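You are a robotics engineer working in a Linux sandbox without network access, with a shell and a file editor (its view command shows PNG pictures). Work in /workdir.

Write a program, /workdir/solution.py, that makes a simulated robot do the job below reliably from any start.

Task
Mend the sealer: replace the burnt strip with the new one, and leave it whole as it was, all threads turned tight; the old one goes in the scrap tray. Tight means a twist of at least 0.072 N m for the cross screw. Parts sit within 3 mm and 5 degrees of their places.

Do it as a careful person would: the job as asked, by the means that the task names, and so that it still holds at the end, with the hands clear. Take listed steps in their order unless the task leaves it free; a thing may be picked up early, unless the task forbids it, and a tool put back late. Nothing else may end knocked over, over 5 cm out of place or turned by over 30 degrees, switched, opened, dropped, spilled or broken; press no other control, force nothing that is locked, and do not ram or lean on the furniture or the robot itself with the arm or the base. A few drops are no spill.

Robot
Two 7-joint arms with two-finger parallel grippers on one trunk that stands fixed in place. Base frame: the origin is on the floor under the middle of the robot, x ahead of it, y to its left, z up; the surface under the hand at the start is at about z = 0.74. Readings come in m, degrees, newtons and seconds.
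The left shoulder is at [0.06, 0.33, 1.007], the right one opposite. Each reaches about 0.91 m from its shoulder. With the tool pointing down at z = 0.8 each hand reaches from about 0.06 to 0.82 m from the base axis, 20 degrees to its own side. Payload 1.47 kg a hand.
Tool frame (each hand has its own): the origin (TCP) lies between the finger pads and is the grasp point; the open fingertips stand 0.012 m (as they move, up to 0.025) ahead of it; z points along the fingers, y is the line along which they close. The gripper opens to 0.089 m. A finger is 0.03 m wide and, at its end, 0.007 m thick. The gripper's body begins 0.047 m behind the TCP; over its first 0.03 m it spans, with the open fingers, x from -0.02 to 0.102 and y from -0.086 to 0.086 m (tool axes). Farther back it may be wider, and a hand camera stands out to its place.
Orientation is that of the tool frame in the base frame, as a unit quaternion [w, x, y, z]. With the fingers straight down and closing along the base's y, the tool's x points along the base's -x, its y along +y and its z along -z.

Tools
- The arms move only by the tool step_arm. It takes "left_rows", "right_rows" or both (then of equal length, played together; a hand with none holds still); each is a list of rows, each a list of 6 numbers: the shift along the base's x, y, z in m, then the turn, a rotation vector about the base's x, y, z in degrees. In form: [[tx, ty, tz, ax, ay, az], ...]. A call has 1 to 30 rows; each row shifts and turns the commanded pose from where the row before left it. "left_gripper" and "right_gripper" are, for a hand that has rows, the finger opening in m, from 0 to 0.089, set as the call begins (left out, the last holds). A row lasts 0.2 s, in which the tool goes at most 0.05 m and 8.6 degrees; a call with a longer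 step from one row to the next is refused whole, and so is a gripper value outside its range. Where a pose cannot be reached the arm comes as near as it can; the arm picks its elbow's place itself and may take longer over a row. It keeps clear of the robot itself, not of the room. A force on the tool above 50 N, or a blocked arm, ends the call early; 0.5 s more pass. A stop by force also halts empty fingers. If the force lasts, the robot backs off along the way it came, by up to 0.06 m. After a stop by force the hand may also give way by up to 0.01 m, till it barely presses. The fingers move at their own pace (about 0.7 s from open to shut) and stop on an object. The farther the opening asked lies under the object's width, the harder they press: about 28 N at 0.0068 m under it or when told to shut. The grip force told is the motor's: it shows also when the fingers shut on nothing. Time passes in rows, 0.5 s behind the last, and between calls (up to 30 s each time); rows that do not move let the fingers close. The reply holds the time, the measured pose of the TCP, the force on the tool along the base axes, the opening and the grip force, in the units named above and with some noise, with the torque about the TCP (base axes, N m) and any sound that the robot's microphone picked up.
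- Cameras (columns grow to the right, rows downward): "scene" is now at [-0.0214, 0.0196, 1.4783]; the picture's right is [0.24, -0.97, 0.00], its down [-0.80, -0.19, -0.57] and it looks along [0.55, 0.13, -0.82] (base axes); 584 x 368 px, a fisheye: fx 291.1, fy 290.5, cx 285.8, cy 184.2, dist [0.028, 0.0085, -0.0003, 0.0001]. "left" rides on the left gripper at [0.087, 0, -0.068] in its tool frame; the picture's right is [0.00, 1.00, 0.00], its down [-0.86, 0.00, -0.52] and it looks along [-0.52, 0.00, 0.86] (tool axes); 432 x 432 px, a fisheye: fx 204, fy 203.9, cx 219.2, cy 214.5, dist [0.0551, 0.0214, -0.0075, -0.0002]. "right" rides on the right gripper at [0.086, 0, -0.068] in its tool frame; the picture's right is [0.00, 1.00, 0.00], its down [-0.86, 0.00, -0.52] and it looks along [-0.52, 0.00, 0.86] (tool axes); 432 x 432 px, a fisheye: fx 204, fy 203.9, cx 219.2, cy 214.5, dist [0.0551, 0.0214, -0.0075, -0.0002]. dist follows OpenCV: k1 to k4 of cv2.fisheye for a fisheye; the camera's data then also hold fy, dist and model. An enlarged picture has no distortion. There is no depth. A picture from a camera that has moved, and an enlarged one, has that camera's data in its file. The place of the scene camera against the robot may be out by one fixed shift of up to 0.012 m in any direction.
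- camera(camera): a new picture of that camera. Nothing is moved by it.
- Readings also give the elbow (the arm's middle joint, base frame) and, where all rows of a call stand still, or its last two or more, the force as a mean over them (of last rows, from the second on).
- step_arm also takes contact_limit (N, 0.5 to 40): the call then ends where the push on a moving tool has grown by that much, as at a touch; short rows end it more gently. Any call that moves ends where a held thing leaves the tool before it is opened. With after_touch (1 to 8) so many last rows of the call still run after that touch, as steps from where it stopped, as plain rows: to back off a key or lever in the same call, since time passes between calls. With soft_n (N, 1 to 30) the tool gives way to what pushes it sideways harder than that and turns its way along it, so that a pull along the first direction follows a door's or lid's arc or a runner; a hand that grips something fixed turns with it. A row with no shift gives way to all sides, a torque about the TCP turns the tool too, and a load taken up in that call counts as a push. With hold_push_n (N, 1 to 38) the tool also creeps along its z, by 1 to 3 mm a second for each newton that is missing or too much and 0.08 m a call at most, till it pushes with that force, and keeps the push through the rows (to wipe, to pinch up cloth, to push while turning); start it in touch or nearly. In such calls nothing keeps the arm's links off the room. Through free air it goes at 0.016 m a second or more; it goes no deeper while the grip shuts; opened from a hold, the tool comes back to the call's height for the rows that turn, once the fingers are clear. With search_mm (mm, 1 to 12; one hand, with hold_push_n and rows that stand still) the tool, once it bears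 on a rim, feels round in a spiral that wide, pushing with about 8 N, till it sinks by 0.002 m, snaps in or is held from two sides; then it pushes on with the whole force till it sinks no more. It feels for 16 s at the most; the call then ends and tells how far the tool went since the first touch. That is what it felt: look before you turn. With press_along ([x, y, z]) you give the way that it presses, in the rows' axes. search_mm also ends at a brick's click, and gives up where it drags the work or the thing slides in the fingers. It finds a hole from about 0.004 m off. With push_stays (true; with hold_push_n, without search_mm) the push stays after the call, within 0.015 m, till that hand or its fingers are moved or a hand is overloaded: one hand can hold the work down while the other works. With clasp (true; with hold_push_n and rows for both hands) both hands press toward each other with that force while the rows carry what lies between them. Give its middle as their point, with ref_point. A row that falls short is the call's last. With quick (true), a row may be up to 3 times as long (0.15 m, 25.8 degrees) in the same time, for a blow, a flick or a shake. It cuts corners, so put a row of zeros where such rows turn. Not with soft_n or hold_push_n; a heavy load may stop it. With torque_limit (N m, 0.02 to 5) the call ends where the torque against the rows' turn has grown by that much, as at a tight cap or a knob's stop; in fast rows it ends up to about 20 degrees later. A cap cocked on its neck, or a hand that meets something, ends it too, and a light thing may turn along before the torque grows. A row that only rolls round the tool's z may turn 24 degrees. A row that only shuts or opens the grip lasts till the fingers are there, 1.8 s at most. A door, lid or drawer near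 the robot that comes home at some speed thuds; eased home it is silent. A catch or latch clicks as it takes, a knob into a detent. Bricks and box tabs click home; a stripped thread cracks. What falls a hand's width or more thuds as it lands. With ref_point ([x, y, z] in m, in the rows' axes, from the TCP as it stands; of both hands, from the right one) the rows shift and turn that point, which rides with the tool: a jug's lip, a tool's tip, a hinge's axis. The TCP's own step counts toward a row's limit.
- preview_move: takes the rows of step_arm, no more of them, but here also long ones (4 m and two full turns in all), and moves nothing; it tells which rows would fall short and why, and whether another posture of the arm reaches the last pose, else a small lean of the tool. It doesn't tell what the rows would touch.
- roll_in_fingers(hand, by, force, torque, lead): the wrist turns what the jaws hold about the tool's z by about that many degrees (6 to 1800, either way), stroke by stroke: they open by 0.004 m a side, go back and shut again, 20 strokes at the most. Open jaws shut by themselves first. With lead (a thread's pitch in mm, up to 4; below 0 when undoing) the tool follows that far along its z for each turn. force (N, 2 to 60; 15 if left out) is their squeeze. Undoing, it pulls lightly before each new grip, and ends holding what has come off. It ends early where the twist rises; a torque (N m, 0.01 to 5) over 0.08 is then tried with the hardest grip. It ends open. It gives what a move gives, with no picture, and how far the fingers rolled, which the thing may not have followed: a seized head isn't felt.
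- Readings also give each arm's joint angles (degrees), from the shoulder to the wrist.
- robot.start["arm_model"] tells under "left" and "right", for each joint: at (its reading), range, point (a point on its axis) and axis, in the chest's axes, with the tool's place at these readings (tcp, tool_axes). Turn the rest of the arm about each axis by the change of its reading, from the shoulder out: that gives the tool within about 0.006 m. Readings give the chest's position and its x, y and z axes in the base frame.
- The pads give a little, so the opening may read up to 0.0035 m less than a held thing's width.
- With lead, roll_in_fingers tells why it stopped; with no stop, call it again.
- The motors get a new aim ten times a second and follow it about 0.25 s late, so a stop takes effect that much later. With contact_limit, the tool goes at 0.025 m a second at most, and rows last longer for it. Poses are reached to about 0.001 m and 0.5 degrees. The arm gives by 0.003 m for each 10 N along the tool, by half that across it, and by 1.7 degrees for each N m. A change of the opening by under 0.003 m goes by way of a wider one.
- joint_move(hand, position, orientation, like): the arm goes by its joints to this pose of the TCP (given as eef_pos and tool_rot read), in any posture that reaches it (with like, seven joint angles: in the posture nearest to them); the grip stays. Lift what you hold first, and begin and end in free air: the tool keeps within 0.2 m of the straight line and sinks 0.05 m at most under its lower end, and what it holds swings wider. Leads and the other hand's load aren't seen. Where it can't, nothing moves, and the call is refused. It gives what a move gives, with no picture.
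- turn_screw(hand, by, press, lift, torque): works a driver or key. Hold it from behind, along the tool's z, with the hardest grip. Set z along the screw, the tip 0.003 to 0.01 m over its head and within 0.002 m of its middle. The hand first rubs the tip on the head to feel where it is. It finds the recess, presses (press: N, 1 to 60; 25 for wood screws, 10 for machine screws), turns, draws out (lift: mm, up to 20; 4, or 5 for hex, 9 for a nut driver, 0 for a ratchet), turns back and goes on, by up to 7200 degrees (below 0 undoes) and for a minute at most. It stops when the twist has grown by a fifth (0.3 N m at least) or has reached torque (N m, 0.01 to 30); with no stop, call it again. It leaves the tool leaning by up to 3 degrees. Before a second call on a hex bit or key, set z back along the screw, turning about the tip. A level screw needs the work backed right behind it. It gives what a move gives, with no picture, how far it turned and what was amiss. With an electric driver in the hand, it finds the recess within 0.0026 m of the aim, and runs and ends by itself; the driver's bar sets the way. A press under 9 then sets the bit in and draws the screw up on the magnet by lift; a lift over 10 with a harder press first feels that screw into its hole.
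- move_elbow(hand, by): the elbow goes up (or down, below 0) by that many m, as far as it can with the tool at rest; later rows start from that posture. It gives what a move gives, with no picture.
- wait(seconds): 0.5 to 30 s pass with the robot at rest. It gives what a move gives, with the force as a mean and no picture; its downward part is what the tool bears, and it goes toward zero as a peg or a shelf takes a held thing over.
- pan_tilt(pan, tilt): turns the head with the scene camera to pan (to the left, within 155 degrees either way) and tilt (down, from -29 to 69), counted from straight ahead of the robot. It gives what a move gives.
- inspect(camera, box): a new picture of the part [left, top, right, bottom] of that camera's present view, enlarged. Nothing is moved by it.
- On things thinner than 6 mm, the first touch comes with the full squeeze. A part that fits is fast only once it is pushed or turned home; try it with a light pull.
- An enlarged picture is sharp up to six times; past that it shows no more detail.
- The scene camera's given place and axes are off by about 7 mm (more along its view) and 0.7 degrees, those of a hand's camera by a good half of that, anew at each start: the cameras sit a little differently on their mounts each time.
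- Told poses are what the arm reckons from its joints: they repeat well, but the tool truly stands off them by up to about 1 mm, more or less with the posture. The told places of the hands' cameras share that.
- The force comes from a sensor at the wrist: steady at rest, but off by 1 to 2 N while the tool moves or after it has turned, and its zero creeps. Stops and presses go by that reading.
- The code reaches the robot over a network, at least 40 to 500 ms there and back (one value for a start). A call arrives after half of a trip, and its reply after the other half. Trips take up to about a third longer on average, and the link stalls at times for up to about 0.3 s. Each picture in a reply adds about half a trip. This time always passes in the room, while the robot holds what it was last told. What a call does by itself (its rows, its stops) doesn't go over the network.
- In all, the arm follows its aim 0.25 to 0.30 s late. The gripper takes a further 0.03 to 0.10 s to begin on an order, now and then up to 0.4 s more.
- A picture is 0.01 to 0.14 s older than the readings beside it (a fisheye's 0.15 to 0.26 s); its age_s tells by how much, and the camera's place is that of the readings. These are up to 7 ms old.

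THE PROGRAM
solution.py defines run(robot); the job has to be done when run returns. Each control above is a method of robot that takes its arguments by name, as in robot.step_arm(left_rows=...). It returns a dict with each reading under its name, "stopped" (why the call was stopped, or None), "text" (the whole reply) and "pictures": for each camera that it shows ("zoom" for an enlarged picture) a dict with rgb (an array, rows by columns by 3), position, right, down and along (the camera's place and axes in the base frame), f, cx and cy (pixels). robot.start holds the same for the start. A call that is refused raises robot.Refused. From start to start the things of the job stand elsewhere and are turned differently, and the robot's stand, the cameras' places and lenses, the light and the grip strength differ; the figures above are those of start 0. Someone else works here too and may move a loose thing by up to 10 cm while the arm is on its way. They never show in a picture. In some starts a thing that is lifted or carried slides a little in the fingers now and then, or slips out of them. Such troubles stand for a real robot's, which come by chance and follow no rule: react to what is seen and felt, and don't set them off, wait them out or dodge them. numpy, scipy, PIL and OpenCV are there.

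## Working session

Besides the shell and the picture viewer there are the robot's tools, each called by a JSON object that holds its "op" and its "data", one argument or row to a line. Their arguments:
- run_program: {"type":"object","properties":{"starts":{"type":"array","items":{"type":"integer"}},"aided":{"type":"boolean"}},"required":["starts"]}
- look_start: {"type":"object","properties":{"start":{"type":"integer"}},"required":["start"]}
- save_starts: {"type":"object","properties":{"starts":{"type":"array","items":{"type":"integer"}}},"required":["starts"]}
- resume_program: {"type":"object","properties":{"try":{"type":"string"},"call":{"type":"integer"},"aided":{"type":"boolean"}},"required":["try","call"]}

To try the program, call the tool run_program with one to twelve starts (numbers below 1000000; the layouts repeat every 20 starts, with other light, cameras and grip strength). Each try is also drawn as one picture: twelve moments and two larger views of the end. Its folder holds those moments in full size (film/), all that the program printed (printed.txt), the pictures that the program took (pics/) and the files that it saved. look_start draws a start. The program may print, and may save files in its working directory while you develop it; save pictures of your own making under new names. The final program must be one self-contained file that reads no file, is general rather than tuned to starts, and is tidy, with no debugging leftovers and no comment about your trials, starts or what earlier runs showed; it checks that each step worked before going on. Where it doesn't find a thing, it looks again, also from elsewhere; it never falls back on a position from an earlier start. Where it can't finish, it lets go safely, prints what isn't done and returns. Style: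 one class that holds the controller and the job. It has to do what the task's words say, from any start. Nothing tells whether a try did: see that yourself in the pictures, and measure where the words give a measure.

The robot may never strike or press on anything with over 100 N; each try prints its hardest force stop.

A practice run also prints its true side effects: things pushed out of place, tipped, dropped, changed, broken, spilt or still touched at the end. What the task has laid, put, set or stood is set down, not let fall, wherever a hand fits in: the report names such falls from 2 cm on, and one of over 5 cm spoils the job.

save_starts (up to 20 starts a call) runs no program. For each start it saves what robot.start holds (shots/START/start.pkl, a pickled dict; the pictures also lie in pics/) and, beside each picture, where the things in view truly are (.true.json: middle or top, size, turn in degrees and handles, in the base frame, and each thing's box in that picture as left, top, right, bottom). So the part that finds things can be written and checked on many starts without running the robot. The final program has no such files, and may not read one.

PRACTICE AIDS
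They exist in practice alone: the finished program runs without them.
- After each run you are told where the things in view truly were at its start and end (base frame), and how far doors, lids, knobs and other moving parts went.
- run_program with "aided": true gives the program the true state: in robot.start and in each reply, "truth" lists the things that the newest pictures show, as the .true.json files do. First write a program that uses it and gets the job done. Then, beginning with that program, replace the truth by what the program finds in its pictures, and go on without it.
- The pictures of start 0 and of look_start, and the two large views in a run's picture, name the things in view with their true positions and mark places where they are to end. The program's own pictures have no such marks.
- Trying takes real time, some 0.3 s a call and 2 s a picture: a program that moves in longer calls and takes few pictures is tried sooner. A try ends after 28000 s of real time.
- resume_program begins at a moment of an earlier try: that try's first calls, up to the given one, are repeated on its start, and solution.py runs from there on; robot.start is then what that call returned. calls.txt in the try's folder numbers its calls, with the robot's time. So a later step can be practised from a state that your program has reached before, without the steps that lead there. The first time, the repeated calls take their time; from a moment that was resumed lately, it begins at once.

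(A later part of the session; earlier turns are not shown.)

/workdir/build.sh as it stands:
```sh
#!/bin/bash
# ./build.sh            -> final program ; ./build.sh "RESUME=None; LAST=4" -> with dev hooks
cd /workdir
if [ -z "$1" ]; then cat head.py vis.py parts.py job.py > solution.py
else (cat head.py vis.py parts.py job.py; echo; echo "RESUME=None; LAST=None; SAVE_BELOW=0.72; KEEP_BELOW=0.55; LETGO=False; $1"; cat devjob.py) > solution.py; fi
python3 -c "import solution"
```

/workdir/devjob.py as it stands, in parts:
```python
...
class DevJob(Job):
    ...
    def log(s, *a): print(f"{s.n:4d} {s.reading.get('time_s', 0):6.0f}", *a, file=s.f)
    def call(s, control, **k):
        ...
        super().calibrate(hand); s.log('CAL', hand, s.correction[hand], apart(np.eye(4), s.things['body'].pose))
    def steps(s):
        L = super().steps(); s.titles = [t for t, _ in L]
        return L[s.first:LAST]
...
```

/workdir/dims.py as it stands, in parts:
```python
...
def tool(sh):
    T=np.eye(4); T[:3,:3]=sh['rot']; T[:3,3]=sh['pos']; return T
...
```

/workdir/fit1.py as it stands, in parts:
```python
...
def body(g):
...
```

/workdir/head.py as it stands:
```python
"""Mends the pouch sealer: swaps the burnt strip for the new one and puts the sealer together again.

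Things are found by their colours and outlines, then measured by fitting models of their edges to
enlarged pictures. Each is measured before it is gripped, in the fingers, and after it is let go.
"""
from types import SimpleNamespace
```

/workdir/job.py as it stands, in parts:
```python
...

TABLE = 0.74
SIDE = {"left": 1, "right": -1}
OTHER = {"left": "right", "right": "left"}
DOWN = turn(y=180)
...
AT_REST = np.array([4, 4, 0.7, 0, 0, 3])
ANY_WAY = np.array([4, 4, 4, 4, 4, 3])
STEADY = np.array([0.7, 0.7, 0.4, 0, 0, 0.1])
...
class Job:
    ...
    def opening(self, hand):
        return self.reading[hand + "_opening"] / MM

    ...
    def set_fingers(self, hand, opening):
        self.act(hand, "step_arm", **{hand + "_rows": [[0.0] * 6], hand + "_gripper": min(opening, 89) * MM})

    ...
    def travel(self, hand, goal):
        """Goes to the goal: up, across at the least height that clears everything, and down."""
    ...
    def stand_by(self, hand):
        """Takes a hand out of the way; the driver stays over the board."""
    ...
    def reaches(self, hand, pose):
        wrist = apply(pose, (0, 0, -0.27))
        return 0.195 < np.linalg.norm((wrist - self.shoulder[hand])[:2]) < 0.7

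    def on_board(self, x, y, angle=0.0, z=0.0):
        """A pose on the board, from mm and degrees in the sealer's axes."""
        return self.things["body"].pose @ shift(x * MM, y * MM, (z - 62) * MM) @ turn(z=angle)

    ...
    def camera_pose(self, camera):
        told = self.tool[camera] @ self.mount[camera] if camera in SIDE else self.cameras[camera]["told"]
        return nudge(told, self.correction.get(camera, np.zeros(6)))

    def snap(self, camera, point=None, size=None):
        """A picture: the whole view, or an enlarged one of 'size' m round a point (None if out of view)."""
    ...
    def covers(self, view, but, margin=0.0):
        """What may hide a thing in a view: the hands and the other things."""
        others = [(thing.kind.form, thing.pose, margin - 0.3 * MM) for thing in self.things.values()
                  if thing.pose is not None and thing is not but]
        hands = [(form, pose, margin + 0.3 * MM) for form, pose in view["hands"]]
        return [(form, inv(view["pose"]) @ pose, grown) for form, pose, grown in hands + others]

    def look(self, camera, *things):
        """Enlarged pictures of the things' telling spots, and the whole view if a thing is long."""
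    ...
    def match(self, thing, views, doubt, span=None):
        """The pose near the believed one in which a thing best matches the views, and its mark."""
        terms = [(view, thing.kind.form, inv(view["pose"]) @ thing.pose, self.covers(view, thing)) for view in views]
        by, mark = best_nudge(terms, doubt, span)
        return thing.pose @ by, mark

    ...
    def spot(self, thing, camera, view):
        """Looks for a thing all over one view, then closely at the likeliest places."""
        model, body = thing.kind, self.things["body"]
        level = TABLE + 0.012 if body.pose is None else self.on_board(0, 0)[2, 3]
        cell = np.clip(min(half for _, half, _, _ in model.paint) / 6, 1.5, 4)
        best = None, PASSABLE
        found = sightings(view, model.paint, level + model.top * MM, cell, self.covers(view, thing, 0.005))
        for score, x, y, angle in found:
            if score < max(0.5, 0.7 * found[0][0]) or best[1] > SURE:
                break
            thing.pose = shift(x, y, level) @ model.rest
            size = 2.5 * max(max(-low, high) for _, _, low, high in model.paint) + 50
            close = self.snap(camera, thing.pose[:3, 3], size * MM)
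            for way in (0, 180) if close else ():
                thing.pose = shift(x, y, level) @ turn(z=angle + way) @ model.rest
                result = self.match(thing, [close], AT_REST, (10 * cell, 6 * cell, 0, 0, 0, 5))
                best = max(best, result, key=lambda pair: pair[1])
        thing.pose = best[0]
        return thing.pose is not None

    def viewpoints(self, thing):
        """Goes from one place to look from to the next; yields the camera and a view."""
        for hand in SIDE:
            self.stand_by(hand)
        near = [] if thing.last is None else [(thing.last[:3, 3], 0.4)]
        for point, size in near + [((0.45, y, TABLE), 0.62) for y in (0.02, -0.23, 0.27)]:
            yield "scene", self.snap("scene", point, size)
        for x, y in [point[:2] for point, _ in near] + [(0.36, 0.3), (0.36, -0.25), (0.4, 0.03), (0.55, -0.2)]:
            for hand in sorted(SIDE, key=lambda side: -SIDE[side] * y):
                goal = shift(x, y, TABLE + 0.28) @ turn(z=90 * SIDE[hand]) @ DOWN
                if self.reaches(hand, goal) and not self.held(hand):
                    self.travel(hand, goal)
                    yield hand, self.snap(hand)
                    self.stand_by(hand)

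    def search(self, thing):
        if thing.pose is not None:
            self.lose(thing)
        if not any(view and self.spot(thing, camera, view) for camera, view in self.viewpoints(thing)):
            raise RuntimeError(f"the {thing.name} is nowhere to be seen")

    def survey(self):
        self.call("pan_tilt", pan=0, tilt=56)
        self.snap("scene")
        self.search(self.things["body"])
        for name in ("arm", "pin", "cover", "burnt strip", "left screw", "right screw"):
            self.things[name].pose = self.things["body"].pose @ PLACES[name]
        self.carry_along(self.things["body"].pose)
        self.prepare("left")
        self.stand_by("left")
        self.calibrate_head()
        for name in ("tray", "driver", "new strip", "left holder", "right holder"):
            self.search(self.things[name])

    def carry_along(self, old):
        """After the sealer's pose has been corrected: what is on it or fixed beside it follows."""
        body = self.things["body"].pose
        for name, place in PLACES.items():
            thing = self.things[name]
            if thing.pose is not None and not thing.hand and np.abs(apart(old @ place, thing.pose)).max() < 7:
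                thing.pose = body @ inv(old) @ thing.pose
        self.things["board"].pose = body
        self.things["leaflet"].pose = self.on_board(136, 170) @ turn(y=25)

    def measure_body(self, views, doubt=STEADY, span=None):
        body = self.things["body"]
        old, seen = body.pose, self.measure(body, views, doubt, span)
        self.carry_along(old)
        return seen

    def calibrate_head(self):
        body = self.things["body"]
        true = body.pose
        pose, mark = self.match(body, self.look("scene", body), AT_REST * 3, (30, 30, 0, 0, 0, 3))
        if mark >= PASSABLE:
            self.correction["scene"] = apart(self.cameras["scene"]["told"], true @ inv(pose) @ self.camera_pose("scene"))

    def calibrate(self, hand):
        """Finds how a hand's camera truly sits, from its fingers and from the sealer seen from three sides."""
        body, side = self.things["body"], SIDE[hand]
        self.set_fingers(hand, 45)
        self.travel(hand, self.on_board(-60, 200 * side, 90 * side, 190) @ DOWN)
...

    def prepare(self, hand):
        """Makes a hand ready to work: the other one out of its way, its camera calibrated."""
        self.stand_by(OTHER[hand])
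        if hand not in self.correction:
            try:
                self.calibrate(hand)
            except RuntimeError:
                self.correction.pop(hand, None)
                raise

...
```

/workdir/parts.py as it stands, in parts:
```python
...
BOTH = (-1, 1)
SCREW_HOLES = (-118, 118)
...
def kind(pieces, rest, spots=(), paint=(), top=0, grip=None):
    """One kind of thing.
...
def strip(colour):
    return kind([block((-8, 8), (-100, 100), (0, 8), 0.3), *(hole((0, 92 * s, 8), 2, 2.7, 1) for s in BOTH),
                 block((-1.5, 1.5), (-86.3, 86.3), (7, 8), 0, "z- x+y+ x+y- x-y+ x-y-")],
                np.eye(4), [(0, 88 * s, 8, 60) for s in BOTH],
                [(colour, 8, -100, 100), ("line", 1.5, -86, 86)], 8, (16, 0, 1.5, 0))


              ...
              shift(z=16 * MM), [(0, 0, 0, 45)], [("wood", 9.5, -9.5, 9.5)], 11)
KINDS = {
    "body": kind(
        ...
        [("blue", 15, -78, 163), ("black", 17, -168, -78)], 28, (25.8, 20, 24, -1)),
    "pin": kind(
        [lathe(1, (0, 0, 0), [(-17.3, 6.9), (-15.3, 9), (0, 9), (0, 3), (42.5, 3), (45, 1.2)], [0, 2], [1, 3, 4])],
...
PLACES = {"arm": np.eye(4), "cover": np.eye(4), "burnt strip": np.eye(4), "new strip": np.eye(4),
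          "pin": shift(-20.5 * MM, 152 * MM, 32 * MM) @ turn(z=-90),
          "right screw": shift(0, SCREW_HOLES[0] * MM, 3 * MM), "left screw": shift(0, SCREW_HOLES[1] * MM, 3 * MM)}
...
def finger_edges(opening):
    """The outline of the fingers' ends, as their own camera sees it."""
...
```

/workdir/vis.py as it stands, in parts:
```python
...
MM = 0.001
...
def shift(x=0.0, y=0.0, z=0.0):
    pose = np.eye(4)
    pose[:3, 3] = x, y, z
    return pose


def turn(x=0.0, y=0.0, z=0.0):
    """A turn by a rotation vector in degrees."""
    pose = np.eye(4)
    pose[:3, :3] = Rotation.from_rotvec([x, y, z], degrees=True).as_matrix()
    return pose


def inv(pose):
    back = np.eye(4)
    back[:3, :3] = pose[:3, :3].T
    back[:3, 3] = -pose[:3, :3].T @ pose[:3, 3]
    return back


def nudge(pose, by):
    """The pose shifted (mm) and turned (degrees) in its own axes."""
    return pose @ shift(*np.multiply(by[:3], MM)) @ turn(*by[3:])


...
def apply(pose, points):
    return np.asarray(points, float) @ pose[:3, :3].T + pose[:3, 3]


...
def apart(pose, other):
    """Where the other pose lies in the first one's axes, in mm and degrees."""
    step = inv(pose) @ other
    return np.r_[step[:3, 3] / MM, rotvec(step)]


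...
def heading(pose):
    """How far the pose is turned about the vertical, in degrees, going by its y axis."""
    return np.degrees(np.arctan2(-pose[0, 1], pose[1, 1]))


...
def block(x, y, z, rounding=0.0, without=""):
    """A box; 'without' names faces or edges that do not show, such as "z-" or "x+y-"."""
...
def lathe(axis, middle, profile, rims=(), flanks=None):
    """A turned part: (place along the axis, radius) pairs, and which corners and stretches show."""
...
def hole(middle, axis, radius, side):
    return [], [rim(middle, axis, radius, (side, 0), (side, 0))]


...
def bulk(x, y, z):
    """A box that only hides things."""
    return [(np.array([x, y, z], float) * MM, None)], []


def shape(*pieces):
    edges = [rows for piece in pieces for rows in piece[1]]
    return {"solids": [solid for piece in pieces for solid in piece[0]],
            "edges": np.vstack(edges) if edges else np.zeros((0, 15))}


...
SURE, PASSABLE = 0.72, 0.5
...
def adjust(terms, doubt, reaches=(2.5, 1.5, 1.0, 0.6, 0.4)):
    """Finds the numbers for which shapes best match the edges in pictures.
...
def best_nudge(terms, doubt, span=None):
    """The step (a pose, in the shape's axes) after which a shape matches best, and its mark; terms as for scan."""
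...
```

View /tmp/o.png

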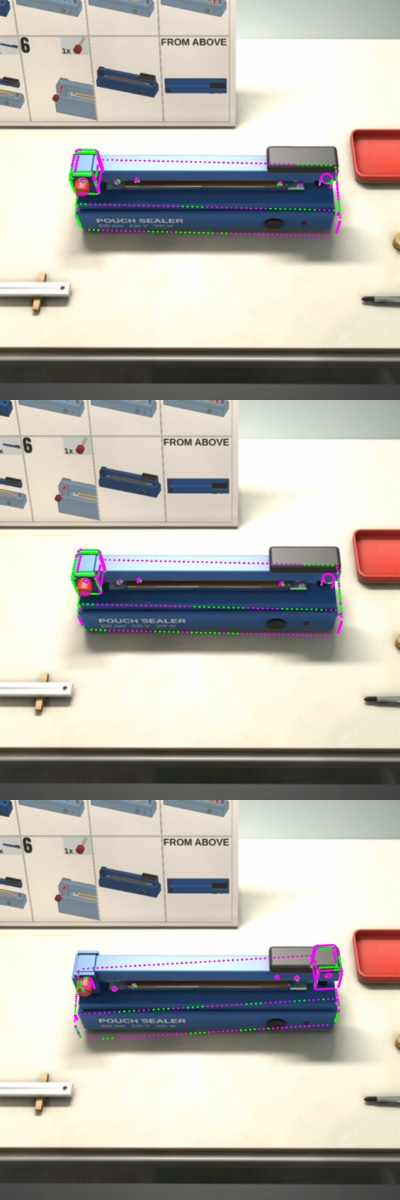

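```bash
cd /workdir && ls runs/018_start0/pics | head -20; cat t_search.py; cat dv.py; cat mont.py
```

```text
000_left.json
000_left.png
000_right.json
000_right.png
000_scene.json
000_scene.png
002_scene.json
002_scene.png
007_zoom.json
007_zoom.png
008_zoom.json
008_zoom.png
010_zoom.json
010_zoom.png
011_zoom.json
011_zoom.png
012_zoom.json
012_zoom.png
013_zoom.json
013_zoom.png
import sys,time
exec("from types import SimpleNamespace\n"+open('vis.py').read()+open('parts.py').read())
import pickle,json
np.set_printoptions(precision=2,suppress=True,linewidth=200)
OFF={'body':(0,0,0),'driver':(-.14,-.35,0),'new strip':(-.13,.27,0),'tray':(.078,-.335,0),'holder':(-.06,-.26,0)}
for n in (60,61,62,63,67,73,75,78):
    S=pickle.load(open(f'runs/017_start{n}/shots.pkl','rb'))['shots']
    T=json.load(open(f'shots/{n%20}/pics/000_scene.true.json'))['things']; c=[t for t in T if t['name']=='strip cover'][0]['centre']; B=shift(c[0],c[1],.814)
    for name,idx,cell in (('body',(0,3),4),('driver',(1,6,7),2),('new strip',(2,4,5),1.5),('tray',(1,6),4),('holder',(1,6,7),1.5)):
        K=KINDS[name]; out=[]
        for i in idx:
            v=make_view(S[i]['pic']); v['pose']=v['told']; t=time.time()
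            cov=[] if name=='body' else [(KINDS[k]['form'] if 0 else KINDS[k].form,inv(v['pose'])@P,.008) for k,P in (('body',B),('arm',B),('leaflet',B@shift(.136,.17,-.062)@turn(y=25)))]
            f=sightings(v,K.paint,.752+K.top*MM,cell,cov)
            out.append(' '.join(f"{s:.2f}({(x-c[0]-OFF[name][0])*1000:.0f},{(y-c[1]-OFF[name][1])*1000:.0f},{a:.0f})" for s,x,y,a in f[:3 if name=='holder' else 2])+f' {time.time()-t:.1f}s')
        print(n,name,' | '.join(out))
# dev drawing helpers
from vis import *
import json, pickle
np.set_printoptions(precision=2,suppress=True,linewidth=200)
def load(png):
    p=json.load(open(png[:-4]+'.json')); p['rgb']=cv2.imread(png)[:,:,::-1].copy(); return p
def ortho(view,cam,frame,xs,ys,z,ppm=8,grid=5):
    """picture of plane z (mm) of frame; columns = y (left=+y), rows = x (top=+x)"""
    X=np.arange(xs[1],xs[0],-1/ppm); Y=np.arange(ys[1],ys[0],-1/ppm)
    P=np.stack(np.broadcast_arrays(X[:,None],Y[None,:],z),-1)*MM
    u=project(view,apply(inv(cam)@frame,P)); im=sample(view['image'],u); im[~inside(view,u,0)]=0
    im=np.ascontiguousarray(im[:,:,::-1]).astype(np.uint8)
    if grid:
        o=im.copy()
        for x in range(int(np.ceil(xs[0]/grid))*grid,int(xs[1])+1,grid):
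            r=int((xs[1]-x)*ppm); cv2.line(o,(0,r),(im.shape[1],r),(0,255,0),1)
        for y in range(int(np.ceil(ys[0]/grid))*grid,int(ys[1])+1,grid):
            c=int((ys[1]-y)*ppm); cv2.line(o,(c,0),(c,im.shape[0]),(0,255,0),1)
        im=cv2.addWeighted(im,0.75,o,0.25,0)
        for x in range(int(np.ceil(xs[0]/grid/2))*grid*2,int(xs[1])+1,grid*2): cv2.putText(im,str(x),(2,int((xs[1]-x)*ppm)+4),0,0.4,(0,0,255),1)
        for y in range(int(np.ceil(ys[0]/grid/2))*grid*2,int(ys[1])+1,grid*2): cv2.putText(im,str(y),(int((ys[1]-y)*ppm)-10,12),0,0.4,(0,0,255),1)
    return im
def draw(view,items,k=1.5):
    """items: (form, seen, covers)"""
    im=cv2.resize(np.ascontiguousarray(view['image'][:,:,::-1]).astype(np.uint8),None,fx=k,fy=k,interpolation=cv2.INTER_CUBIC)
    for form,seen,covers in items:
        pts,px,n,sc=expected_edges(view,form,seen,covers)
        if len(pts)==0: continue
        off,cl=find_edges(view,px,n,np.maximum(0.5*sc,2))
        for u,o,c,s in zip(px,off,cl,sc):
            col=(0,255,0) if c>0.3 and abs(o)<2*np.hypot(0.4,0.12*s) else (255,0,255)
            cv2.circle(im,tuple(int(round(v*4)) for v in (u+0.5)*k-0.5),5,col,-1,cv2.LINE_AA,2)
    return im
import sys, cv2, numpy as np
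def mont(out, files, cols=3, size=None, label=True):
    ims=[cv2.imread(f) if isinstance(f,str) else f for f in files]
    if size: ims=[cv2.resize(i,(size,int(i.shape[0]*size/i.shape[1])),interpolation=cv2.INTER_AREA if size<i.shape[1] else cv2.INTER_CUBIC) for i in ims]
    H=max(i.shape[0] for i in ims); W=max(i.shape[1] for i in ims)
    n=len(ims); rows=(n+cols-1)//cols
    M=np.zeros((rows*H,cols*W,3),np.uint8)
    for k,i in enumerate(ims):
        r,c=divmod(k,cols); M[r*H:r*H+i.shape[0],c*W:c*W+i.shape[1]]=i
        if label and isinstance(files[k],str): cv2.putText(M,files[k].split('/')[-1][:-4],(c*W+3,r*H+14),0,0.5,(0,255,255),1)
    cv2.imwrite(out,M)
if __name__=='__main__':
    mont(sys.argv[1],sys.argv[4:],int(sys.argv[2]),int(sys.argv[3]) or None)
```

```bash
cd /workdir && python3 - <<'EOF'
import re
p=open('parts.py').read()
old=p[p.index('KINDS = {'):p.index('    "pin": kind(')]
new='''BODY = [block((-42, 42), (-170, 170), (-59, -14), 5), block((-34, 34), (-166, 166), (-14, 0), 0, "z-"),
        *(block((14 * s, 19 * s)[::s], (139, 165), (0, 44), 0.5, "x+y+ x-y+") for s in BOTH),
        block((-19, 19), (163.4, 169), (0, 36.5), 0.5, "z- x+y- x-y-"),
        block((-14, 14), (141.2, 163.4), (0, 20), 0.5, "x- x+ y+"),
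        *(hole((19 * s, 152, 32), 0, 3.6, s) for s in BOTH), *(hole((0, y, 0), 2, 2.6, 1) for y in SCREW_HOLES),
        *(lathe(2, (0, 92 * s, 0), [(0, 1.9), (5, 1.9), (7.1, 1)], [2], [0]) for s in BOTH),
        lathe(2, (0, -150, 0), [(0, 7), (20, 7)], [1])]
ARM = [block((-12.9, 12.9), (141, 163), (20.5, 43), 0.4), block((-12.9, 12.9), (-169.4, 141), (19.5, 44), 2.6),
       block((-17, 17), (-168, -78), (44, 58.5), 5.5), *(hole((12.9 * s, 152, 32), 0, 3.3, s) for s in BOTH)]
KINDS = {
    "sealer": kind([*BODY, *ARM, bulk((-14, 14), (-129, 129), (0, 12)), bulk((-38, -20), (143, 161), (23, 41))],
                   shift(z=62 * MM), [(0, 135, 20, 130), (0, -120, 20, 150)], [("blue", 50, -170, 170)], 50),
    "body": kind(BODY, shift(z=62 * MM), [(0, 140, 20, 100), (0, -135, 0, 110)]),
    "arm": kind(ARM, shift(z=-16 * MM), [(0, 145, 43, 70), (0, -90, 52, 70), (0, -160, 52, 70)],
                [("blue", 15, -78, 163), ("black", 17, -168, -78)], 28, (25.8, 20, 24, -1)),
'''
p=p.replace(old,new)
open('parts.py','w').write(p)
j=open('job.py').read()
j=j.replace('''        wrist = apply(pose, (0, 0, -0.27))
        return 0.195 < np.linalg.norm((wrist - self.shoulder[hand])[:2]) < 0.7
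''','''        span = apply(pose, (0, 0, -0.27)) - self.shoulder[hand]
        return np.hypot(*span[:2]) > 0.195 and np.hypot(np.hypot(*span[:2]), max(span[2], 0.2)) < 0.72
''')
j=j.replace('''                result = self.match(thing, [close], AT_REST, (10 * cell, 6 * cell, 0, 0, 0, 5))''','''                result = self.match(thing, [close], AT_REST if camera in self.correction else ROUGH,
                                    (10 * cell, 6 * cell, 0, 0, 0, 5))''')
j=j.replace('''ANY_WAY = np.array([4, 4, 4, 4, 4, 3])''','''ROUGH = np.array([10, 10, 10, 0.7, 0.7, 3])''')
j=j.replace('''        self.search(self.things["body"])
        for name in ("arm", "pin", "cover", "burnt strip", "left screw", "right screw"):
            self.things[name].pose = self.things["body"].pose @ PLACES[name]
        self.carry_along(self.things["body"].pose)
''','''        sealer, body = self.things["sealer"], self.things["body"]
        for thing in self.things.values():
            thing.pose = None
        self.search(sealer)
        body.pose = shift(*sealer.pose[:2, 3], BOARD_TOP) @ turn(z=heading(sealer.pose)) @ body.kind.rest
        sealer.pose = None
        for name in ("arm", "pin", "cover", "burnt strip", "left screw", "right screw"):
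            self.things[name].pose = body.pose @ PLACES[name]
        self.carry_along(body.pose)
''')
j=j.replace("TABLE = 0.74\n","BOARD_TOP = 0.752\n").replace("TABLE + 0.012 if","BOARD_TOP if").replace("(0.45, y, TABLE)","(0.45, y, BOARD_TOP)").replace("TABLE + 0.28","BOARD_TOP + 0.26")
j=j.replace("AT_REST * 3, (30, 30, 0, 0, 0, 3))","ROUGH, (30, 30, 0, 0, 0, 3))")
open('job.py','w').write(j)
EOF
./build.sh "LAST=4; SAVE_BELOW=1.1"
cat > lg.py <<'EOF'
#!/usr/bin/env python3
# lg.py RUN START [pattern] [from] [to] : view log
import sys,glob,re
f=glob.glob(f'/workdir/runs/{int(sys.argv[1]):03d}_start{sys.argv[2]}*/log.txt')[0]
pat=sys.argv[3] if len(sys.argv)>3 else ''
a=int(sys.argv[4]) if len(sys.argv)>4 else 0; b=int(sys.argv[5]) if len(sys.argv)>5 else 10**9
for l in open(f):
    m=re.match(r'\s*(\d+) ',l); n=int(m.group(1)) if m else a
    if a<=n<=b and re.search(pat,l): print(re.sub(r'(?<=\d)\.(?=[ \]])','',re.sub(r'\[ ','[',re.sub(r' +',' ',l.strip()))).replace('-0 ','0 ').replace(' ]',']')[:260])
EOF
cat > fm.py <<'EOF'
#!/usr/bin/env python3
# fm.py RUN START fit... : stack fit overlays -> /tmp/o.png
import sys,glob,cv2,numpy as np
d=glob.glob(f'/workdir/runs/{int(sys.argv[1]):03d}_start{sys.argv[2]}*/')[0]
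a=[]
for i in sys.argv[3:]:
    im=cv2.imread(f'{d}fits/{i}.jpg'); cv2.putText(im,i,(3,16),0,.6,(0,0,255),2)
    a+=[im[:,k:k+400] for k in range(0,im.shape[1],400)]
c=min(4,len(a)); a+=[a[0]*0]*(-len(a)%c)
cv2.imwrite('/tmp/o.png',np.vstack([np.hstack(a[k:k+c]) for k in range(0,len(a),c)]))
EOF
chmod +x lg.py fm.py
```

```text
(no output)
```

{"op": "run_program", "data": {
  "starts": [0],
  "aided": true
}}

```text
start 0: the program ran to its end; ended at 176 s after 111 calls; force stops 0; side effects: none; picture: runs/019_start0/film.png
truly, at the start (base frame, m): new strip middle [0.272, 0.3, 0.764], turned -90.0 degrees; strip cover middle [0.402, 0.03, 0.82], turned -90.0 degrees; sealer arm middle [0.402, 0.027, 0.851], turned -90.0 degrees; hinge pin middle [0.395, 0.182, 0.846], turned -90.0 degrees; sealer scrap top [0.48, -0.305, 0.756], turned -90.0 degrees; sealer body middle [0.4, 0.03, 0.805], turned -90.0 degrees; scrap tray middle [0.48, -0.305, 0.762], turned -90.0 degrees; sealer board middle [0.467, 0.0, 0.754], turned -90.0 degrees; cross screwdriver middle [0.262, -0.27, 0.767], turned 90.0 degrees; leaflet middle [0.635, 0.2, 0.885], turned -90.0 degrees
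truly, at the end (base frame, m): new strip middle [0.272, 0.3, 0.764], turned -90.0 degrees; strip cover middle [0.402, 0.03, 0.82], turned -90.0 degrees; sealer arm middle [0.402, 0.027, 0.851], turned -90.0 degrees; hinge pin middle [0.395, 0.182, 0.846], turned -90.0 degrees; sealer scrap top [0.48, -0.305, 0.756], turned -90.0 degrees; sealer body middle [0.4, 0.03, 0.805], turned -90.0 degrees; leaflet middle [0.635, 0.2, 0.885], turned -90.0 degrees; sealer board middle [0.467, 0.0, 0.754], turned -90.0 degrees; cross screwdriver middle [0.262, -0.27, 0.767], turned 90.0 degrees; scrap tray middle [0.48, -0.305, 0.762], turned -90.0 degrees
Trying to find the sealer and the tools: the left camera cannot make out the sealer.
Trying to find the sealer and the tools: the left camera cannot make out the sealer.
Trying to find the sealer and the tools: the left camera cannot make out the sealer.
Trying to find the sealer and the tools: the left camera cannot make out the sealer.
Trying to find the sealer and the tools: the left camera cannot make out the sealer.
Gave up: the left camera cannot make out the sealer. Not done: find the sealer and the tools; pull the hinge pin; lift off the arm; lay the new strip ready.
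```

```bash
cd /workdir && ./lg.py 19 0 '' 0 26; ./fm.py 19 0 2 3
```

```text
0 0 STEP 0 find the sealer and the tools real 0
1 1 pan_t r 0 [434.9 -158.4 1050.4] [0 0 0] F [0.0, -0.1, -0.1] w 88.9 [73, -18, -42, 117, -12, 78, -145]
3 5 step_ l 13 [330.3 500.5 1138.7] [-0.1 0.1 90] F [0.3, 0.0, 0.0] w 88.9 [41, -48, -41, 113, -30, 105, -88]
4 7 step_ l 5 [330 499.3 1050] [0 0.1 89.8] F [-0.1, 0.3, 0.1] w 88.9
5 10 step_ r 13 [329.4 -500.6 1050.6] [0.4 0.1 -90] F [2.1, 0.6, -1.7] w 88.9 [27, -46, -41, 130, -28, 88, -93]
7 10 fit1 sealer 0.22 moved [-36.74 0.71 5.11 -0.62 -1.17 -2.69] at [408.74 29.29 819.11 1.81 -0.96 177.3]
7 10 fit2 sealer 0.58 moved [25.5 -1.94 -3.82 0 -0.05 -0.11] at [397.5 28.06 810.18 0 -0.05 -0.11]
8 14 step_ l 1 [329.9 499.4 1050.4] [0 0.1 89.8] F [0.0, 0.2, -0.1] w 45.2
9 17 step_ l 10 [338 228.1 1050.1] [0.3 -0.1 89.8] F [0.0, 0.3, 0.0] w 45.2 [50, -39, -21, 135, -14, 83, -55]
10 19 step_ l 6 [338 228.9 942.6] [0.3 0 89.8] F [-0.1, 0.1, 0.0] w 45.2
12 21 step_ l 3 [399.1 227.1 942.7] [0 -0.1 90.4] F [-0.1, 0.4, 0.0] w 45.2
14 21 fit3 body 0.54 moved [7.61 3.69 -2.24 0 0 1.12] at [405.11 31.73 811.76 0 0 1.02]
15 26 step_ l 13 [404.4 170.8 942.2] [0.1 -0.2 0.7] F [0.1, -0.1, -0.2] w 45.2 [73, -22, -44, 137, -18, 61, -140]
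16 27 step_ l 1 [402.3 171.7 940.4] [0.1 0.3 1.3] F [0.1, 0.0, -0.3] w 45.2
19 27 fit4 body 0.57 moved [-0.59 -2.26 2.45 0 0 -0.23] at [404.56 29.47 814.21 0 0 0.79]
20 36 step_ l 26 [381.1 169.6 942] [-0.4 0.2 -179.5] F [0.2, 0.4, 0.2] w 45.2 [42, -20, -14, 141, -6, 59, 32]
21 37 step_ l 1 [383 168.7 943] [0.5 0.2 -179.1] F [-0.1, 0.1, 0.2] w 45.2
24 37 fit5 body 0.40 moved [-0.26 0.24 0.59 0 0 0.06] at [404.3 29.7 814.79 0 0 0.85]
24 37 TROUBLE the left camera cannot make out the sealer
25 42 pan_t r 0 [329.4 -500.4 1050.3] [-0.1 0 -89.8] F [2.1, 1.0, -1.9] w 88.9 [27, -46, -40, 130, -28, 88, -93]
```

View /tmp/o.png

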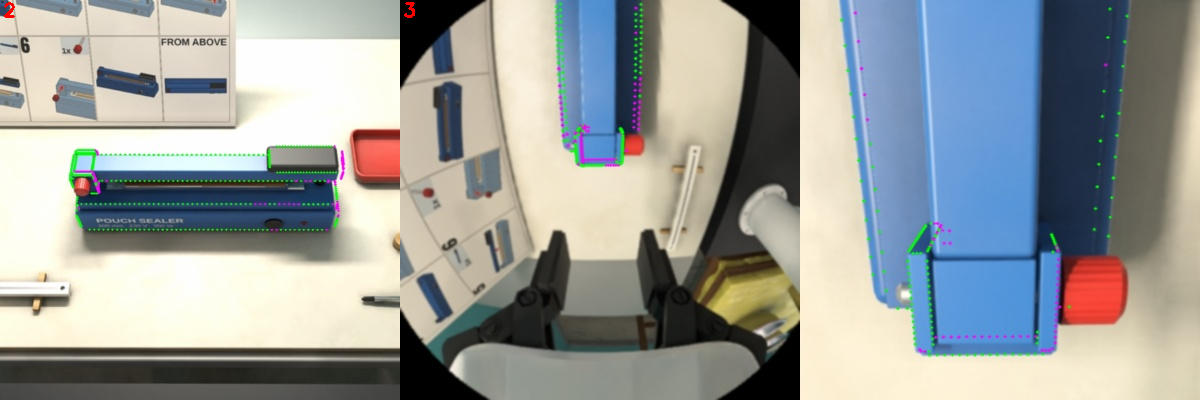

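```bash
cd /workdir && python3 - <<'EOF'
j=open('job.py').read()
a=j.index('    def survey(self):'); b=j.index('    def prepare(self, hand):')
new='''    def survey(self):
        sealer, body = self.things["sealer"], self.things["body"]
        for thing in self.things.values():
            thing.pose = None
        self.call("pan_tilt", pan=0, tilt=56)
        self.snap("scene")
        self.search(sealer)
        body.pose = shift(*sealer.pose[:2, 3], BOARD_TOP) @ turn(z=heading(sealer.pose)) @ body.kind.rest
        for name in set(PLACES) - {"new strip"}:
            self.things[name].pose = body.pose @ PLACES[name]
        self.move_body(body.pose)
        sealer.pose = None
        self.prepare("left")
        self.stand_by("left")
        self.calibrate_head()
        for name in ("tray", "driver", "new strip", "left holder", "right holder"):
            self.search(self.things[name])

    def move_body(self, pose):
        """Corrects the sealer's pose; what is on it or fixed beside it follows."""
        body = self.things["body"]
        for name, place in PLACES.items():
            thing = self.things[name]
            if thing.pose is not None and not thing.hand and np.abs(apart(body.pose @ place, thing.pose)).max() < 7:
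                thing.pose = pose @ inv(body.pose) @ thing.pose
        body.pose = self.things["board"].pose = pose
        self.things["leaflet"].pose = self.on_board(136, 170) @ turn(y=25)

    def measure_body(self, views):
        pose, mark = self.match(self.things["body"], views, STEADY)
        if mark >= PASSABLE:
            self.move_body(pose)
        return mark >= PASSABLE

    def calibrate_head(self):
        sealer, true = self.things["sealer"], self.things["body"].pose
        sealer.pose = true
        views = self.look("scene", sealer)
        terms = [(view, sealer.kind.form, inv(view["pose"]) @ true, []) for view in views]
        by, mark = best_nudge(terms, ROUGH, (25, 25, 15, 0, 0, 0))
        sealer.pose = None
        if mark >= PASSABLE:
            self.correction["scene"] = apart(self.cameras["scene"]["told"], true @ inv(true @ by) @ self.camera_pose("scene"))

    def calibrate(self, hand):
        """Finds how a hand's camera truly sits, from its fingers and from the sealer seen from three sides."""
        body, side, seen = self.things["body"], SIDE[hand], inv(self.mount[hand])
        self.set_fingers(hand, 45)
        self.travel(hand, self.on_board(-60, 200 * side, 90 * side, 190) @ DOWN)
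        close, fingers = self.snap(hand, self.tool[hand][:3, 3], 0.11), finger_edges(self.opening(hand))
        by, _ = best_nudge([(close, fingers, seen, [])], (4, 4, 4, 0, 0, 0), (9, 9, 7, 0, 0, 0))
        self.correction[hand] = apart(self.mount[hand], inv(seen @ by))
        views = []
        for x, y, angle in ((0, -60, 90), (0, 200, 90), (0, 140, 0), (-20, 140, 180)):
            self.travel(hand, self.on_board(x, y * side, angle * side, 190) @ DOWN)
            views += self.look(hand, body)
            if len(self.correction) == 1 and angle == 90:
                self.move_body(self.match(body, views, (8, 8, 2, 0, 0, 3), (25, 25, 0, 0, 0, 3))[0])
            first, old = self.correction[hand], body.pose
            terms = [(view, body.kind.form, lambda n, told=view["told"]: inv(nudge(told, first + n[:6])) @ nudge(old, n[6:]),
                      self.covers(view, body)) for view in views]
            terms.append((close, fingers, lambda n: inv(nudge(self.mount[hand], first + n[:6])), []))
            numbers, mark = adjust(terms, [2, 2, 2, 0.5, 0.5, 0.5, 2, 2, 2, 0, 0, 0.5], (4, 3, 2, 1.5, 1, 0.6, 0.4))
            self.correction[hand] = first + numbers[:6]
            self.move_body(nudge(old, numbers[6:]))
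            self.calnote(mark)
        if mark < PASSABLE:
            raise RuntimeError(f"the {hand} camera's views of the sealer disagree")

'''
j=j[:a]+new+j[b:]
open('job.py','w').write(j)
d=open('devjob.py').read()
d=d.replace("    def steps(s):","    def calnote(s, mark): s.log('cal', f'{mark:.2f}', s.correction, apart(np.eye(4), s.things['body'].pose))\n    def calibrate_head(s):\n        super().calibrate_head(); s.log('CAL scene', s.correction.get('scene'))\n    def steps(s):")
open('devjob.py','w').write(d)
EOF
./build.sh "LAST=4; SAVE_BELOW=1.1"
```

```text
(no output)
```

{"op": "run_program", "data": {
  "starts": [0,21],
  "aided": true
}}

```text
start 0: the program ran to its end; ended at 1005 s after 457 calls; force stops 0; side effects: none; picture: runs/020_start0/film.png
truly, at the start (base frame, m): new strip middle [0.272, 0.3, 0.764], turned -90.0 degrees; strip cover middle [0.402, 0.03, 0.82], turned -90.0 degrees; sealer arm middle [0.402, 0.027, 0.851], turned -90.0 degrees; hinge pin middle [0.395, 0.182, 0.846], turned -90.0 degrees; sealer scrap top [0.48, -0.305, 0.756], turned -90.0 degrees; sealer body middle [0.4, 0.03, 0.805], turned -90.0 degrees; scrap tray middle [0.48, -0.305, 0.762], turned -90.0 degrees; sealer board middle [0.467, 0.0, 0.754], turned -90.0 degrees; cross screwdriver middle [0.262, -0.27, 0.767], turned 90.0 degrees; leaflet middle [0.635, 0.2, 0.885], turned -90.0 degrees
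truly, at the end (base frame, m): new strip middle [0.272, 0.3, 0.764], turned -90.0 degrees; strip cover middle [0.402, 0.03, 0.82], turned -90.0 degrees; sealer arm middle [0.402, 0.027, 0.851], turned -90.0 degrees; hinge pin middle [0.395, 0.182, 0.846], turned -90.0 degrees; cross screw middle [0.402, -0.088, 0.813], turned -90.0 degrees; sealer scrap top [0.48, -0.305, 0.756], turned -90.0 degrees; cross screwdriver middle [0.262, -0.27, 0.767], turned 90.0 degrees; scrap tray middle [0.48, -0.305, 0.762], turned -90.0 degrees
Trying to find the sealer and the tools: the new strip is nowhere to be seen.
Trying to find the sealer and the tools: the new strip is nowhere to be seen.
Trying to find the sealer and the tools: the new strip is nowhere to be seen.
Trying to find the sealer and the tools: the new strip is nowhere to be seen.
Trying to find the sealer and the tools: the new strip is nowhere to be seen.
Gave up: the new strip is nowhere to be seen. Not done: find the sealer and the tools; pull the hinge pin; lift off the arm; lay the new strip ready.

start 21: the program ran to its end; ended at 1052 s after 494 calls; force stops 0; side effects: none; picture: runs/020_start21/film.png
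truly, at the start (base frame, m): new strip middle [0.272, 0.35, 0.764], turned -90.0 degrees; strip cover middle [0.402, 0.08, 0.82], turned -90.0 degrees; sealer arm middle [0.402, 0.077, 0.851], turned -90.0 degrees; hinge pin middle [0.395, 0.232, 0.846], turned -90.0 degrees; sealer scrap top [0.48, -0.255, 0.756], turned -90.0 degrees; leaflet middle [0.635, 0.25, 0.885], turned -90.0 degrees; sealer body middle [0.401, 0.08, 0.805], turned -90.0 degrees; sealer board middle [0.467, 0.05, 0.754], turned -90.0 degrees; cross screwdriver middle [0.262, -0.22, 0.767], turned 90.0 degrees; scrap tray middle [0.48, -0.255, 0.762], turned -90.0 degrees
truly, at the end (base frame, m): new strip middle [0.272, 0.35, 0.764], turned -90.0 degrees; strip cover middle [0.402, 0.08, 0.82], turned -90.0 degrees; sealer arm middle [0.402, 0.077, 0.851], turned -90.0 degrees; hinge pin middle [0.395, 0.232, 0.846], turned -90.0 degrees; sealer scrap top [0.48, -0.255, 0.756], turned -90.0 degrees; cross screwdriver middle [0.262, -0.22, 0.767], turned 90.0 degrees; scrap tray middle [0.48, -0.255, 0.762], turned -90.0 degrees; leaflet middle [0.635, 0.25, 0.885], turned -90.0 degrees
Trying to find the sealer and the tools: the new strip is nowhere to be seen.
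Trying to find the sealer and the tools: the new strip is nowhere to be seen.
Trying to find the sealer and the tools: the new strip is nowhere to be seen.
Trying to find the sealer and the tools: the new strip is nowhere to be seen.
Trying to find the sealer and the tools: the new strip is nowhere to be seen.
Gave up: the new strip is nowhere to be seen. Not done: find the sealer and the tools; pull the hinge pin; lift off the arm; lay the new strip ready.
```

```bash
cd /workdir && ./lg.py 20 0 'fit|cal|CAL|TROU' 0 95 | head -50; ./lg.py 20 21 'cal|CAL' 0 60
```

```text
7 10 fit1 sealer 0.23 moved [-36.64 0.73 5.36 -0.67 -1.06 -2.64] at [408.64 29.27 819.36 1.65 -1.03 177.35]
7 10 fit2 sealer 0.59 moved [25.51 -1.96 -3.85 0.01 -0.04 -0.1] at [397.51 28.04 810.15 0.01 -0.04 -0.1]
16 24 fit3 body 0.49 moved [3.76 3.3 -1.47 0 0 0.96] at [401.28 31.33 812.53 0 0 0.85]
16 24 cal 0.41 {'left': array([-0.2 , -2.02, 3.32, -0.05, 0.13, 0.48])} [400.93 31.56 812.47 0 0 0.45]
20 30 fit4 body 0.35 moved [0.36 -0.19 -0.14 0 0 0.41] at [401.29 31.37 812.33 0 0 0.86]
20 30 cal 0.55 {'left': array([0.57, -2.01, 3.3 , -0.08, -0.15, 0.75])} [401.53 31.55 812.22 0 0 0.09]
25 37 cal 0.66 {'left': array([0.21, -4.15, 3.3 , -0.09, -0.13, 0.78])} [401.47 29.55 811.79 0 0 -0.05]
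28 45 cal 0.66 {'left': array([0.5 , -4.22, 2.42, -0.26, -0.15, 0.77])} [401.42 29.79 812.76 0 0 0]
28 45 CAL left [0.5 -4.22 2.42 -0.26 -0.15 0.77] [401.42 29.79 812.76 0 0 0]
33 52 CAL scene [8.13 -2.09 -9.29 0.21 -0.5 -0.03]
35 52 fit5 tray 0.92 moved [-23.63 4.14 0.91 0 0 -2.09] at [54.81 -332.45 -41.09 0 0 -0.15]
35 52 fit6 tray 0.92 moved [23.63 -4.14 0.91 0 0 -2.09] at [54.81 -332.45 -41.09 0 0 179.85]
37 52 fit7 driver 0.09 moved [1.67 4.75 0.04 0 0 -5.46] at [-64.59 122.47 -47.07 0.28 -5.79 174.44]
37 52 fit8 driver 0.21 moved [-1.65 5.74 -0.04 0 0 -3.42] at [-64.57 132.94 -47.22 -3.8 -0.11 -3.42]
38 52 fit9 driver 0.35 moved [-3.05 1.64 -0.02 0 0 -1.22] at [-64.33 -128.91 -46.93 -3.8 0.12 -6.02]
38 52 fit10 driver 0.16 moved [12.82 10.74 -0.01 0 0 -0.32] at [-75.11 -140.39 -47.52 -0.23 -5.8 174.78]
39 52 fit11 driver 0.10 moved [3.28 0.64 -0.02 0 0 -5.49] at [-256.28 242.77 -46.86 -2.51 -3.5 97.66]
39 52 fit12 driver 0.08 moved [0.93 6.02 0.01 0 0 -5.32] at [-248.85 240.19 -47.19 -3.36 2.42 -82.09]
40 52 fit13 driver 0.06 moved [5.92 5.31 0 0 0 5.55] at [-260.81 -251.65 -47.15 -3.3 -2.58 87.11]
40 52 fit14 driver 0.14 moved [-6.6 11.5 0.02 0 0 0.24] at [-244.12 -253.42 -47.54 -2.81 3.27 -98.12]
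42 52 fit15 driver 0.89 moved [-1.79 3.7 -0.01 0 0 -2.81] at [-141.39 -350.67 -47.05 -3.8 -0.17 -0.41]
42 52 fit16 driver 0.28 moved [-1.34 2.77 0.06 0 0 1.09] at [-137.98 -356.99 -46.92 -0.07 5.85 -176.42]
44 52 fit17 new strip 0.26 moved [-0.68 -4.89 -0.05 0 0 0.21] at [-210.73 175.61 -62.05 0 0 -179.79]
44 52 fit18 new strip 0.24 moved [0.68 4.93 -0.04 0 0 0.2] at [-210.74 175.65 -62.04 0 0 0.2]
45 52 fit19 new strip 0.23 moved [-0.96 7.38 0.01 0 0 -0.06] at [-210.47 -195.16 -61.99 0 0 179.93]
45 52 fit20 new strip 0.24 moved [1 -7.49 -0.13 0 0 -0.06] at [-210.43 -195.27 -62.13 0 0 -0.06]
46 52 fit21 new strip 0.17 moved [-0.36 -0.16 -0.11 0 0 -0.11] at [-211.07 -63.12 -62.11 0 0 179.89]
46 52 fit22 new strip 0.16 moved [0.35 0.04 -0.09 0 0 -0.11] at [-211.08 -63.24 -62.09 0 0 -0.11]
47 52 fit23 new strip 0.19 moved [-0.27 9.85 -0.08 0 0 -0.12] at [-211.15 39.37 -62.08 0 0 179.88]
47 52 fit24 new strip 0.16 moved [0.28 6.48 -0.09 0 0 -0.1] at [-211.14 55.7 -62.09 0 0 -0.1]
49 52 fit25 new strip 0.25 moved [-0.66 -2.95 0.01 0 0 0.09] at [-210.78 -363.33 -61.99 0 0 -179.92]
49 52 fit26 new strip 0.28 moved [0.66 2.93 0 0 0 0.09] at [-210.78 -363.35 -62 0 0 0.09]
50 52 fit27 new strip 0.21 moved [-0.79 7.38 -0.02 0 0 0.09] at [-210.64 -70.66 -62.02 0 0 -179.91]
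50 52 fit28 new strip 0.21 moved [0.8 -7.03 -0.04 0 0 0.09] at [-210.63 -70.31 -62.04 0 0 0.08]
51 52 fit29 new strip 0.19 moved [-0.18 2.81 -0.05 0 0 -0.14] at [-211.25 -129.1 -62.05 0 0 179.86]
51 52 fit30 new strip 0.16 moved [0.35 -2.6 -0.09 0 0 -0.25] at [-211.08 -128.88 -62.09 0 0 -0.25]
52 52 fit31 new strip 0.18 moved [-0.37 -0.25 0 0 0 -0.39] at [-211.06 -166.53 -62 0 0 179.61]
52 52 fit32 new strip 0.16 moved [0.38 0.3 -0.02 0 0 -0.39] at [-211.05 -166.48 -62.02 0 0 -0.39]
54 52 fit33 new strip 0.23 moved [-0.71 1.1 -0.09 0 0 -0.18] at [-210.7 303.12 -62.09 0 0 179.81]
54 52 fit34 new strip 0.22 moved [0.71 -1.52 -0.08 0 0 -0.17] at [-210.7 302.7 -62.08 0 0 -0.17]
55 52 fit35 new strip 0.16 moved [-0.63 2.07 -0.09 0 0 0.11] at [-210.79 41.15 -62.09 0 0 -179.9]
55 52 fit36 new strip 0.16 moved [0.63 0.83 -0.07 0 0 0.12] at [-210.79 44.05 -62.07 0 0 0.11]
56 52 fit37 new strip 0.16 moved [-0.73 -2.7 -0.14 0 0 -0.06] at [-210.69 137.42 -62.14 0 0 179.94]
56 52 fit38 new strip 0.17 moved [0.73 8.65 -0.07 0 0 -0.06] at [-210.69 143.37 -62.07 0 0 -0.07]
57 52 fit39 new strip 0.23 moved [-0.42 -4.36 -0.12 0 0 0.1] at [-210.99 200.58 -62.12 0 0 -179.9]
57 52 fit40 new strip 0.19 moved [0.38 0.48 -0.12 0 0 0.04] at [-211.04 196.7 -62.12 0 0 0.04]
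61 116 fit41 new strip 0.38 moved [2.78 -4.92 -0.04 0 0 0.2] at [-203.7 144.13 -62.04 0 0 -179.8]
61 116 fit42 new strip 0.37 moved [0.43 1.11 0.13 0 0 0.08] at [-200.49 140.33 -61.87 0 0 0.08]
62 116 fit43 new strip 0.39 moved [3.01 -8.98 -0.06 0 0 0.17] at [-203.92 202.2 -62.06 0 0 -179.83]
62 116 fit44 new strip 0.39 moved [-2.99 9.47 -0.01 0 0 0.17] at [-203.9 202.69 -62.01 0 0 0.17]
19 29 cal 0.60 {'left': array([-0.83, 4.14, 1.12, -0.08, -0.09, -0.09])} [399.67 79.83 812.08 0 0 -0.21]
23 36 cal 0.57 {'left': array([-0.97, 3.37, 1.48, -0.5 , -0.06, -0.2])} [399.87 81.24 813.28 0 0 0.01]
28 43 cal 0.68 {'left': array([-1.47, 2.74, -1.74, -0.51, -0.11, -0.26])} [400.37 79.05 815.79 0 0 -0.08]
33 52 cal 0.72 {'left': array([-1.76, 2.84, -2.07, -0.55, -0.04, -0.2])} [400.37 79.03 815.53 0 0 -0.09]
33 52 CAL left [-1.76 2.84 -2.07 -0.55 -0.04 -0.2] [400.37 79.03 815.53 0 0 -0.09]
38 60 CAL scene [7.21 4.65 -3.19 -0.28 -0.19 0.58]
```

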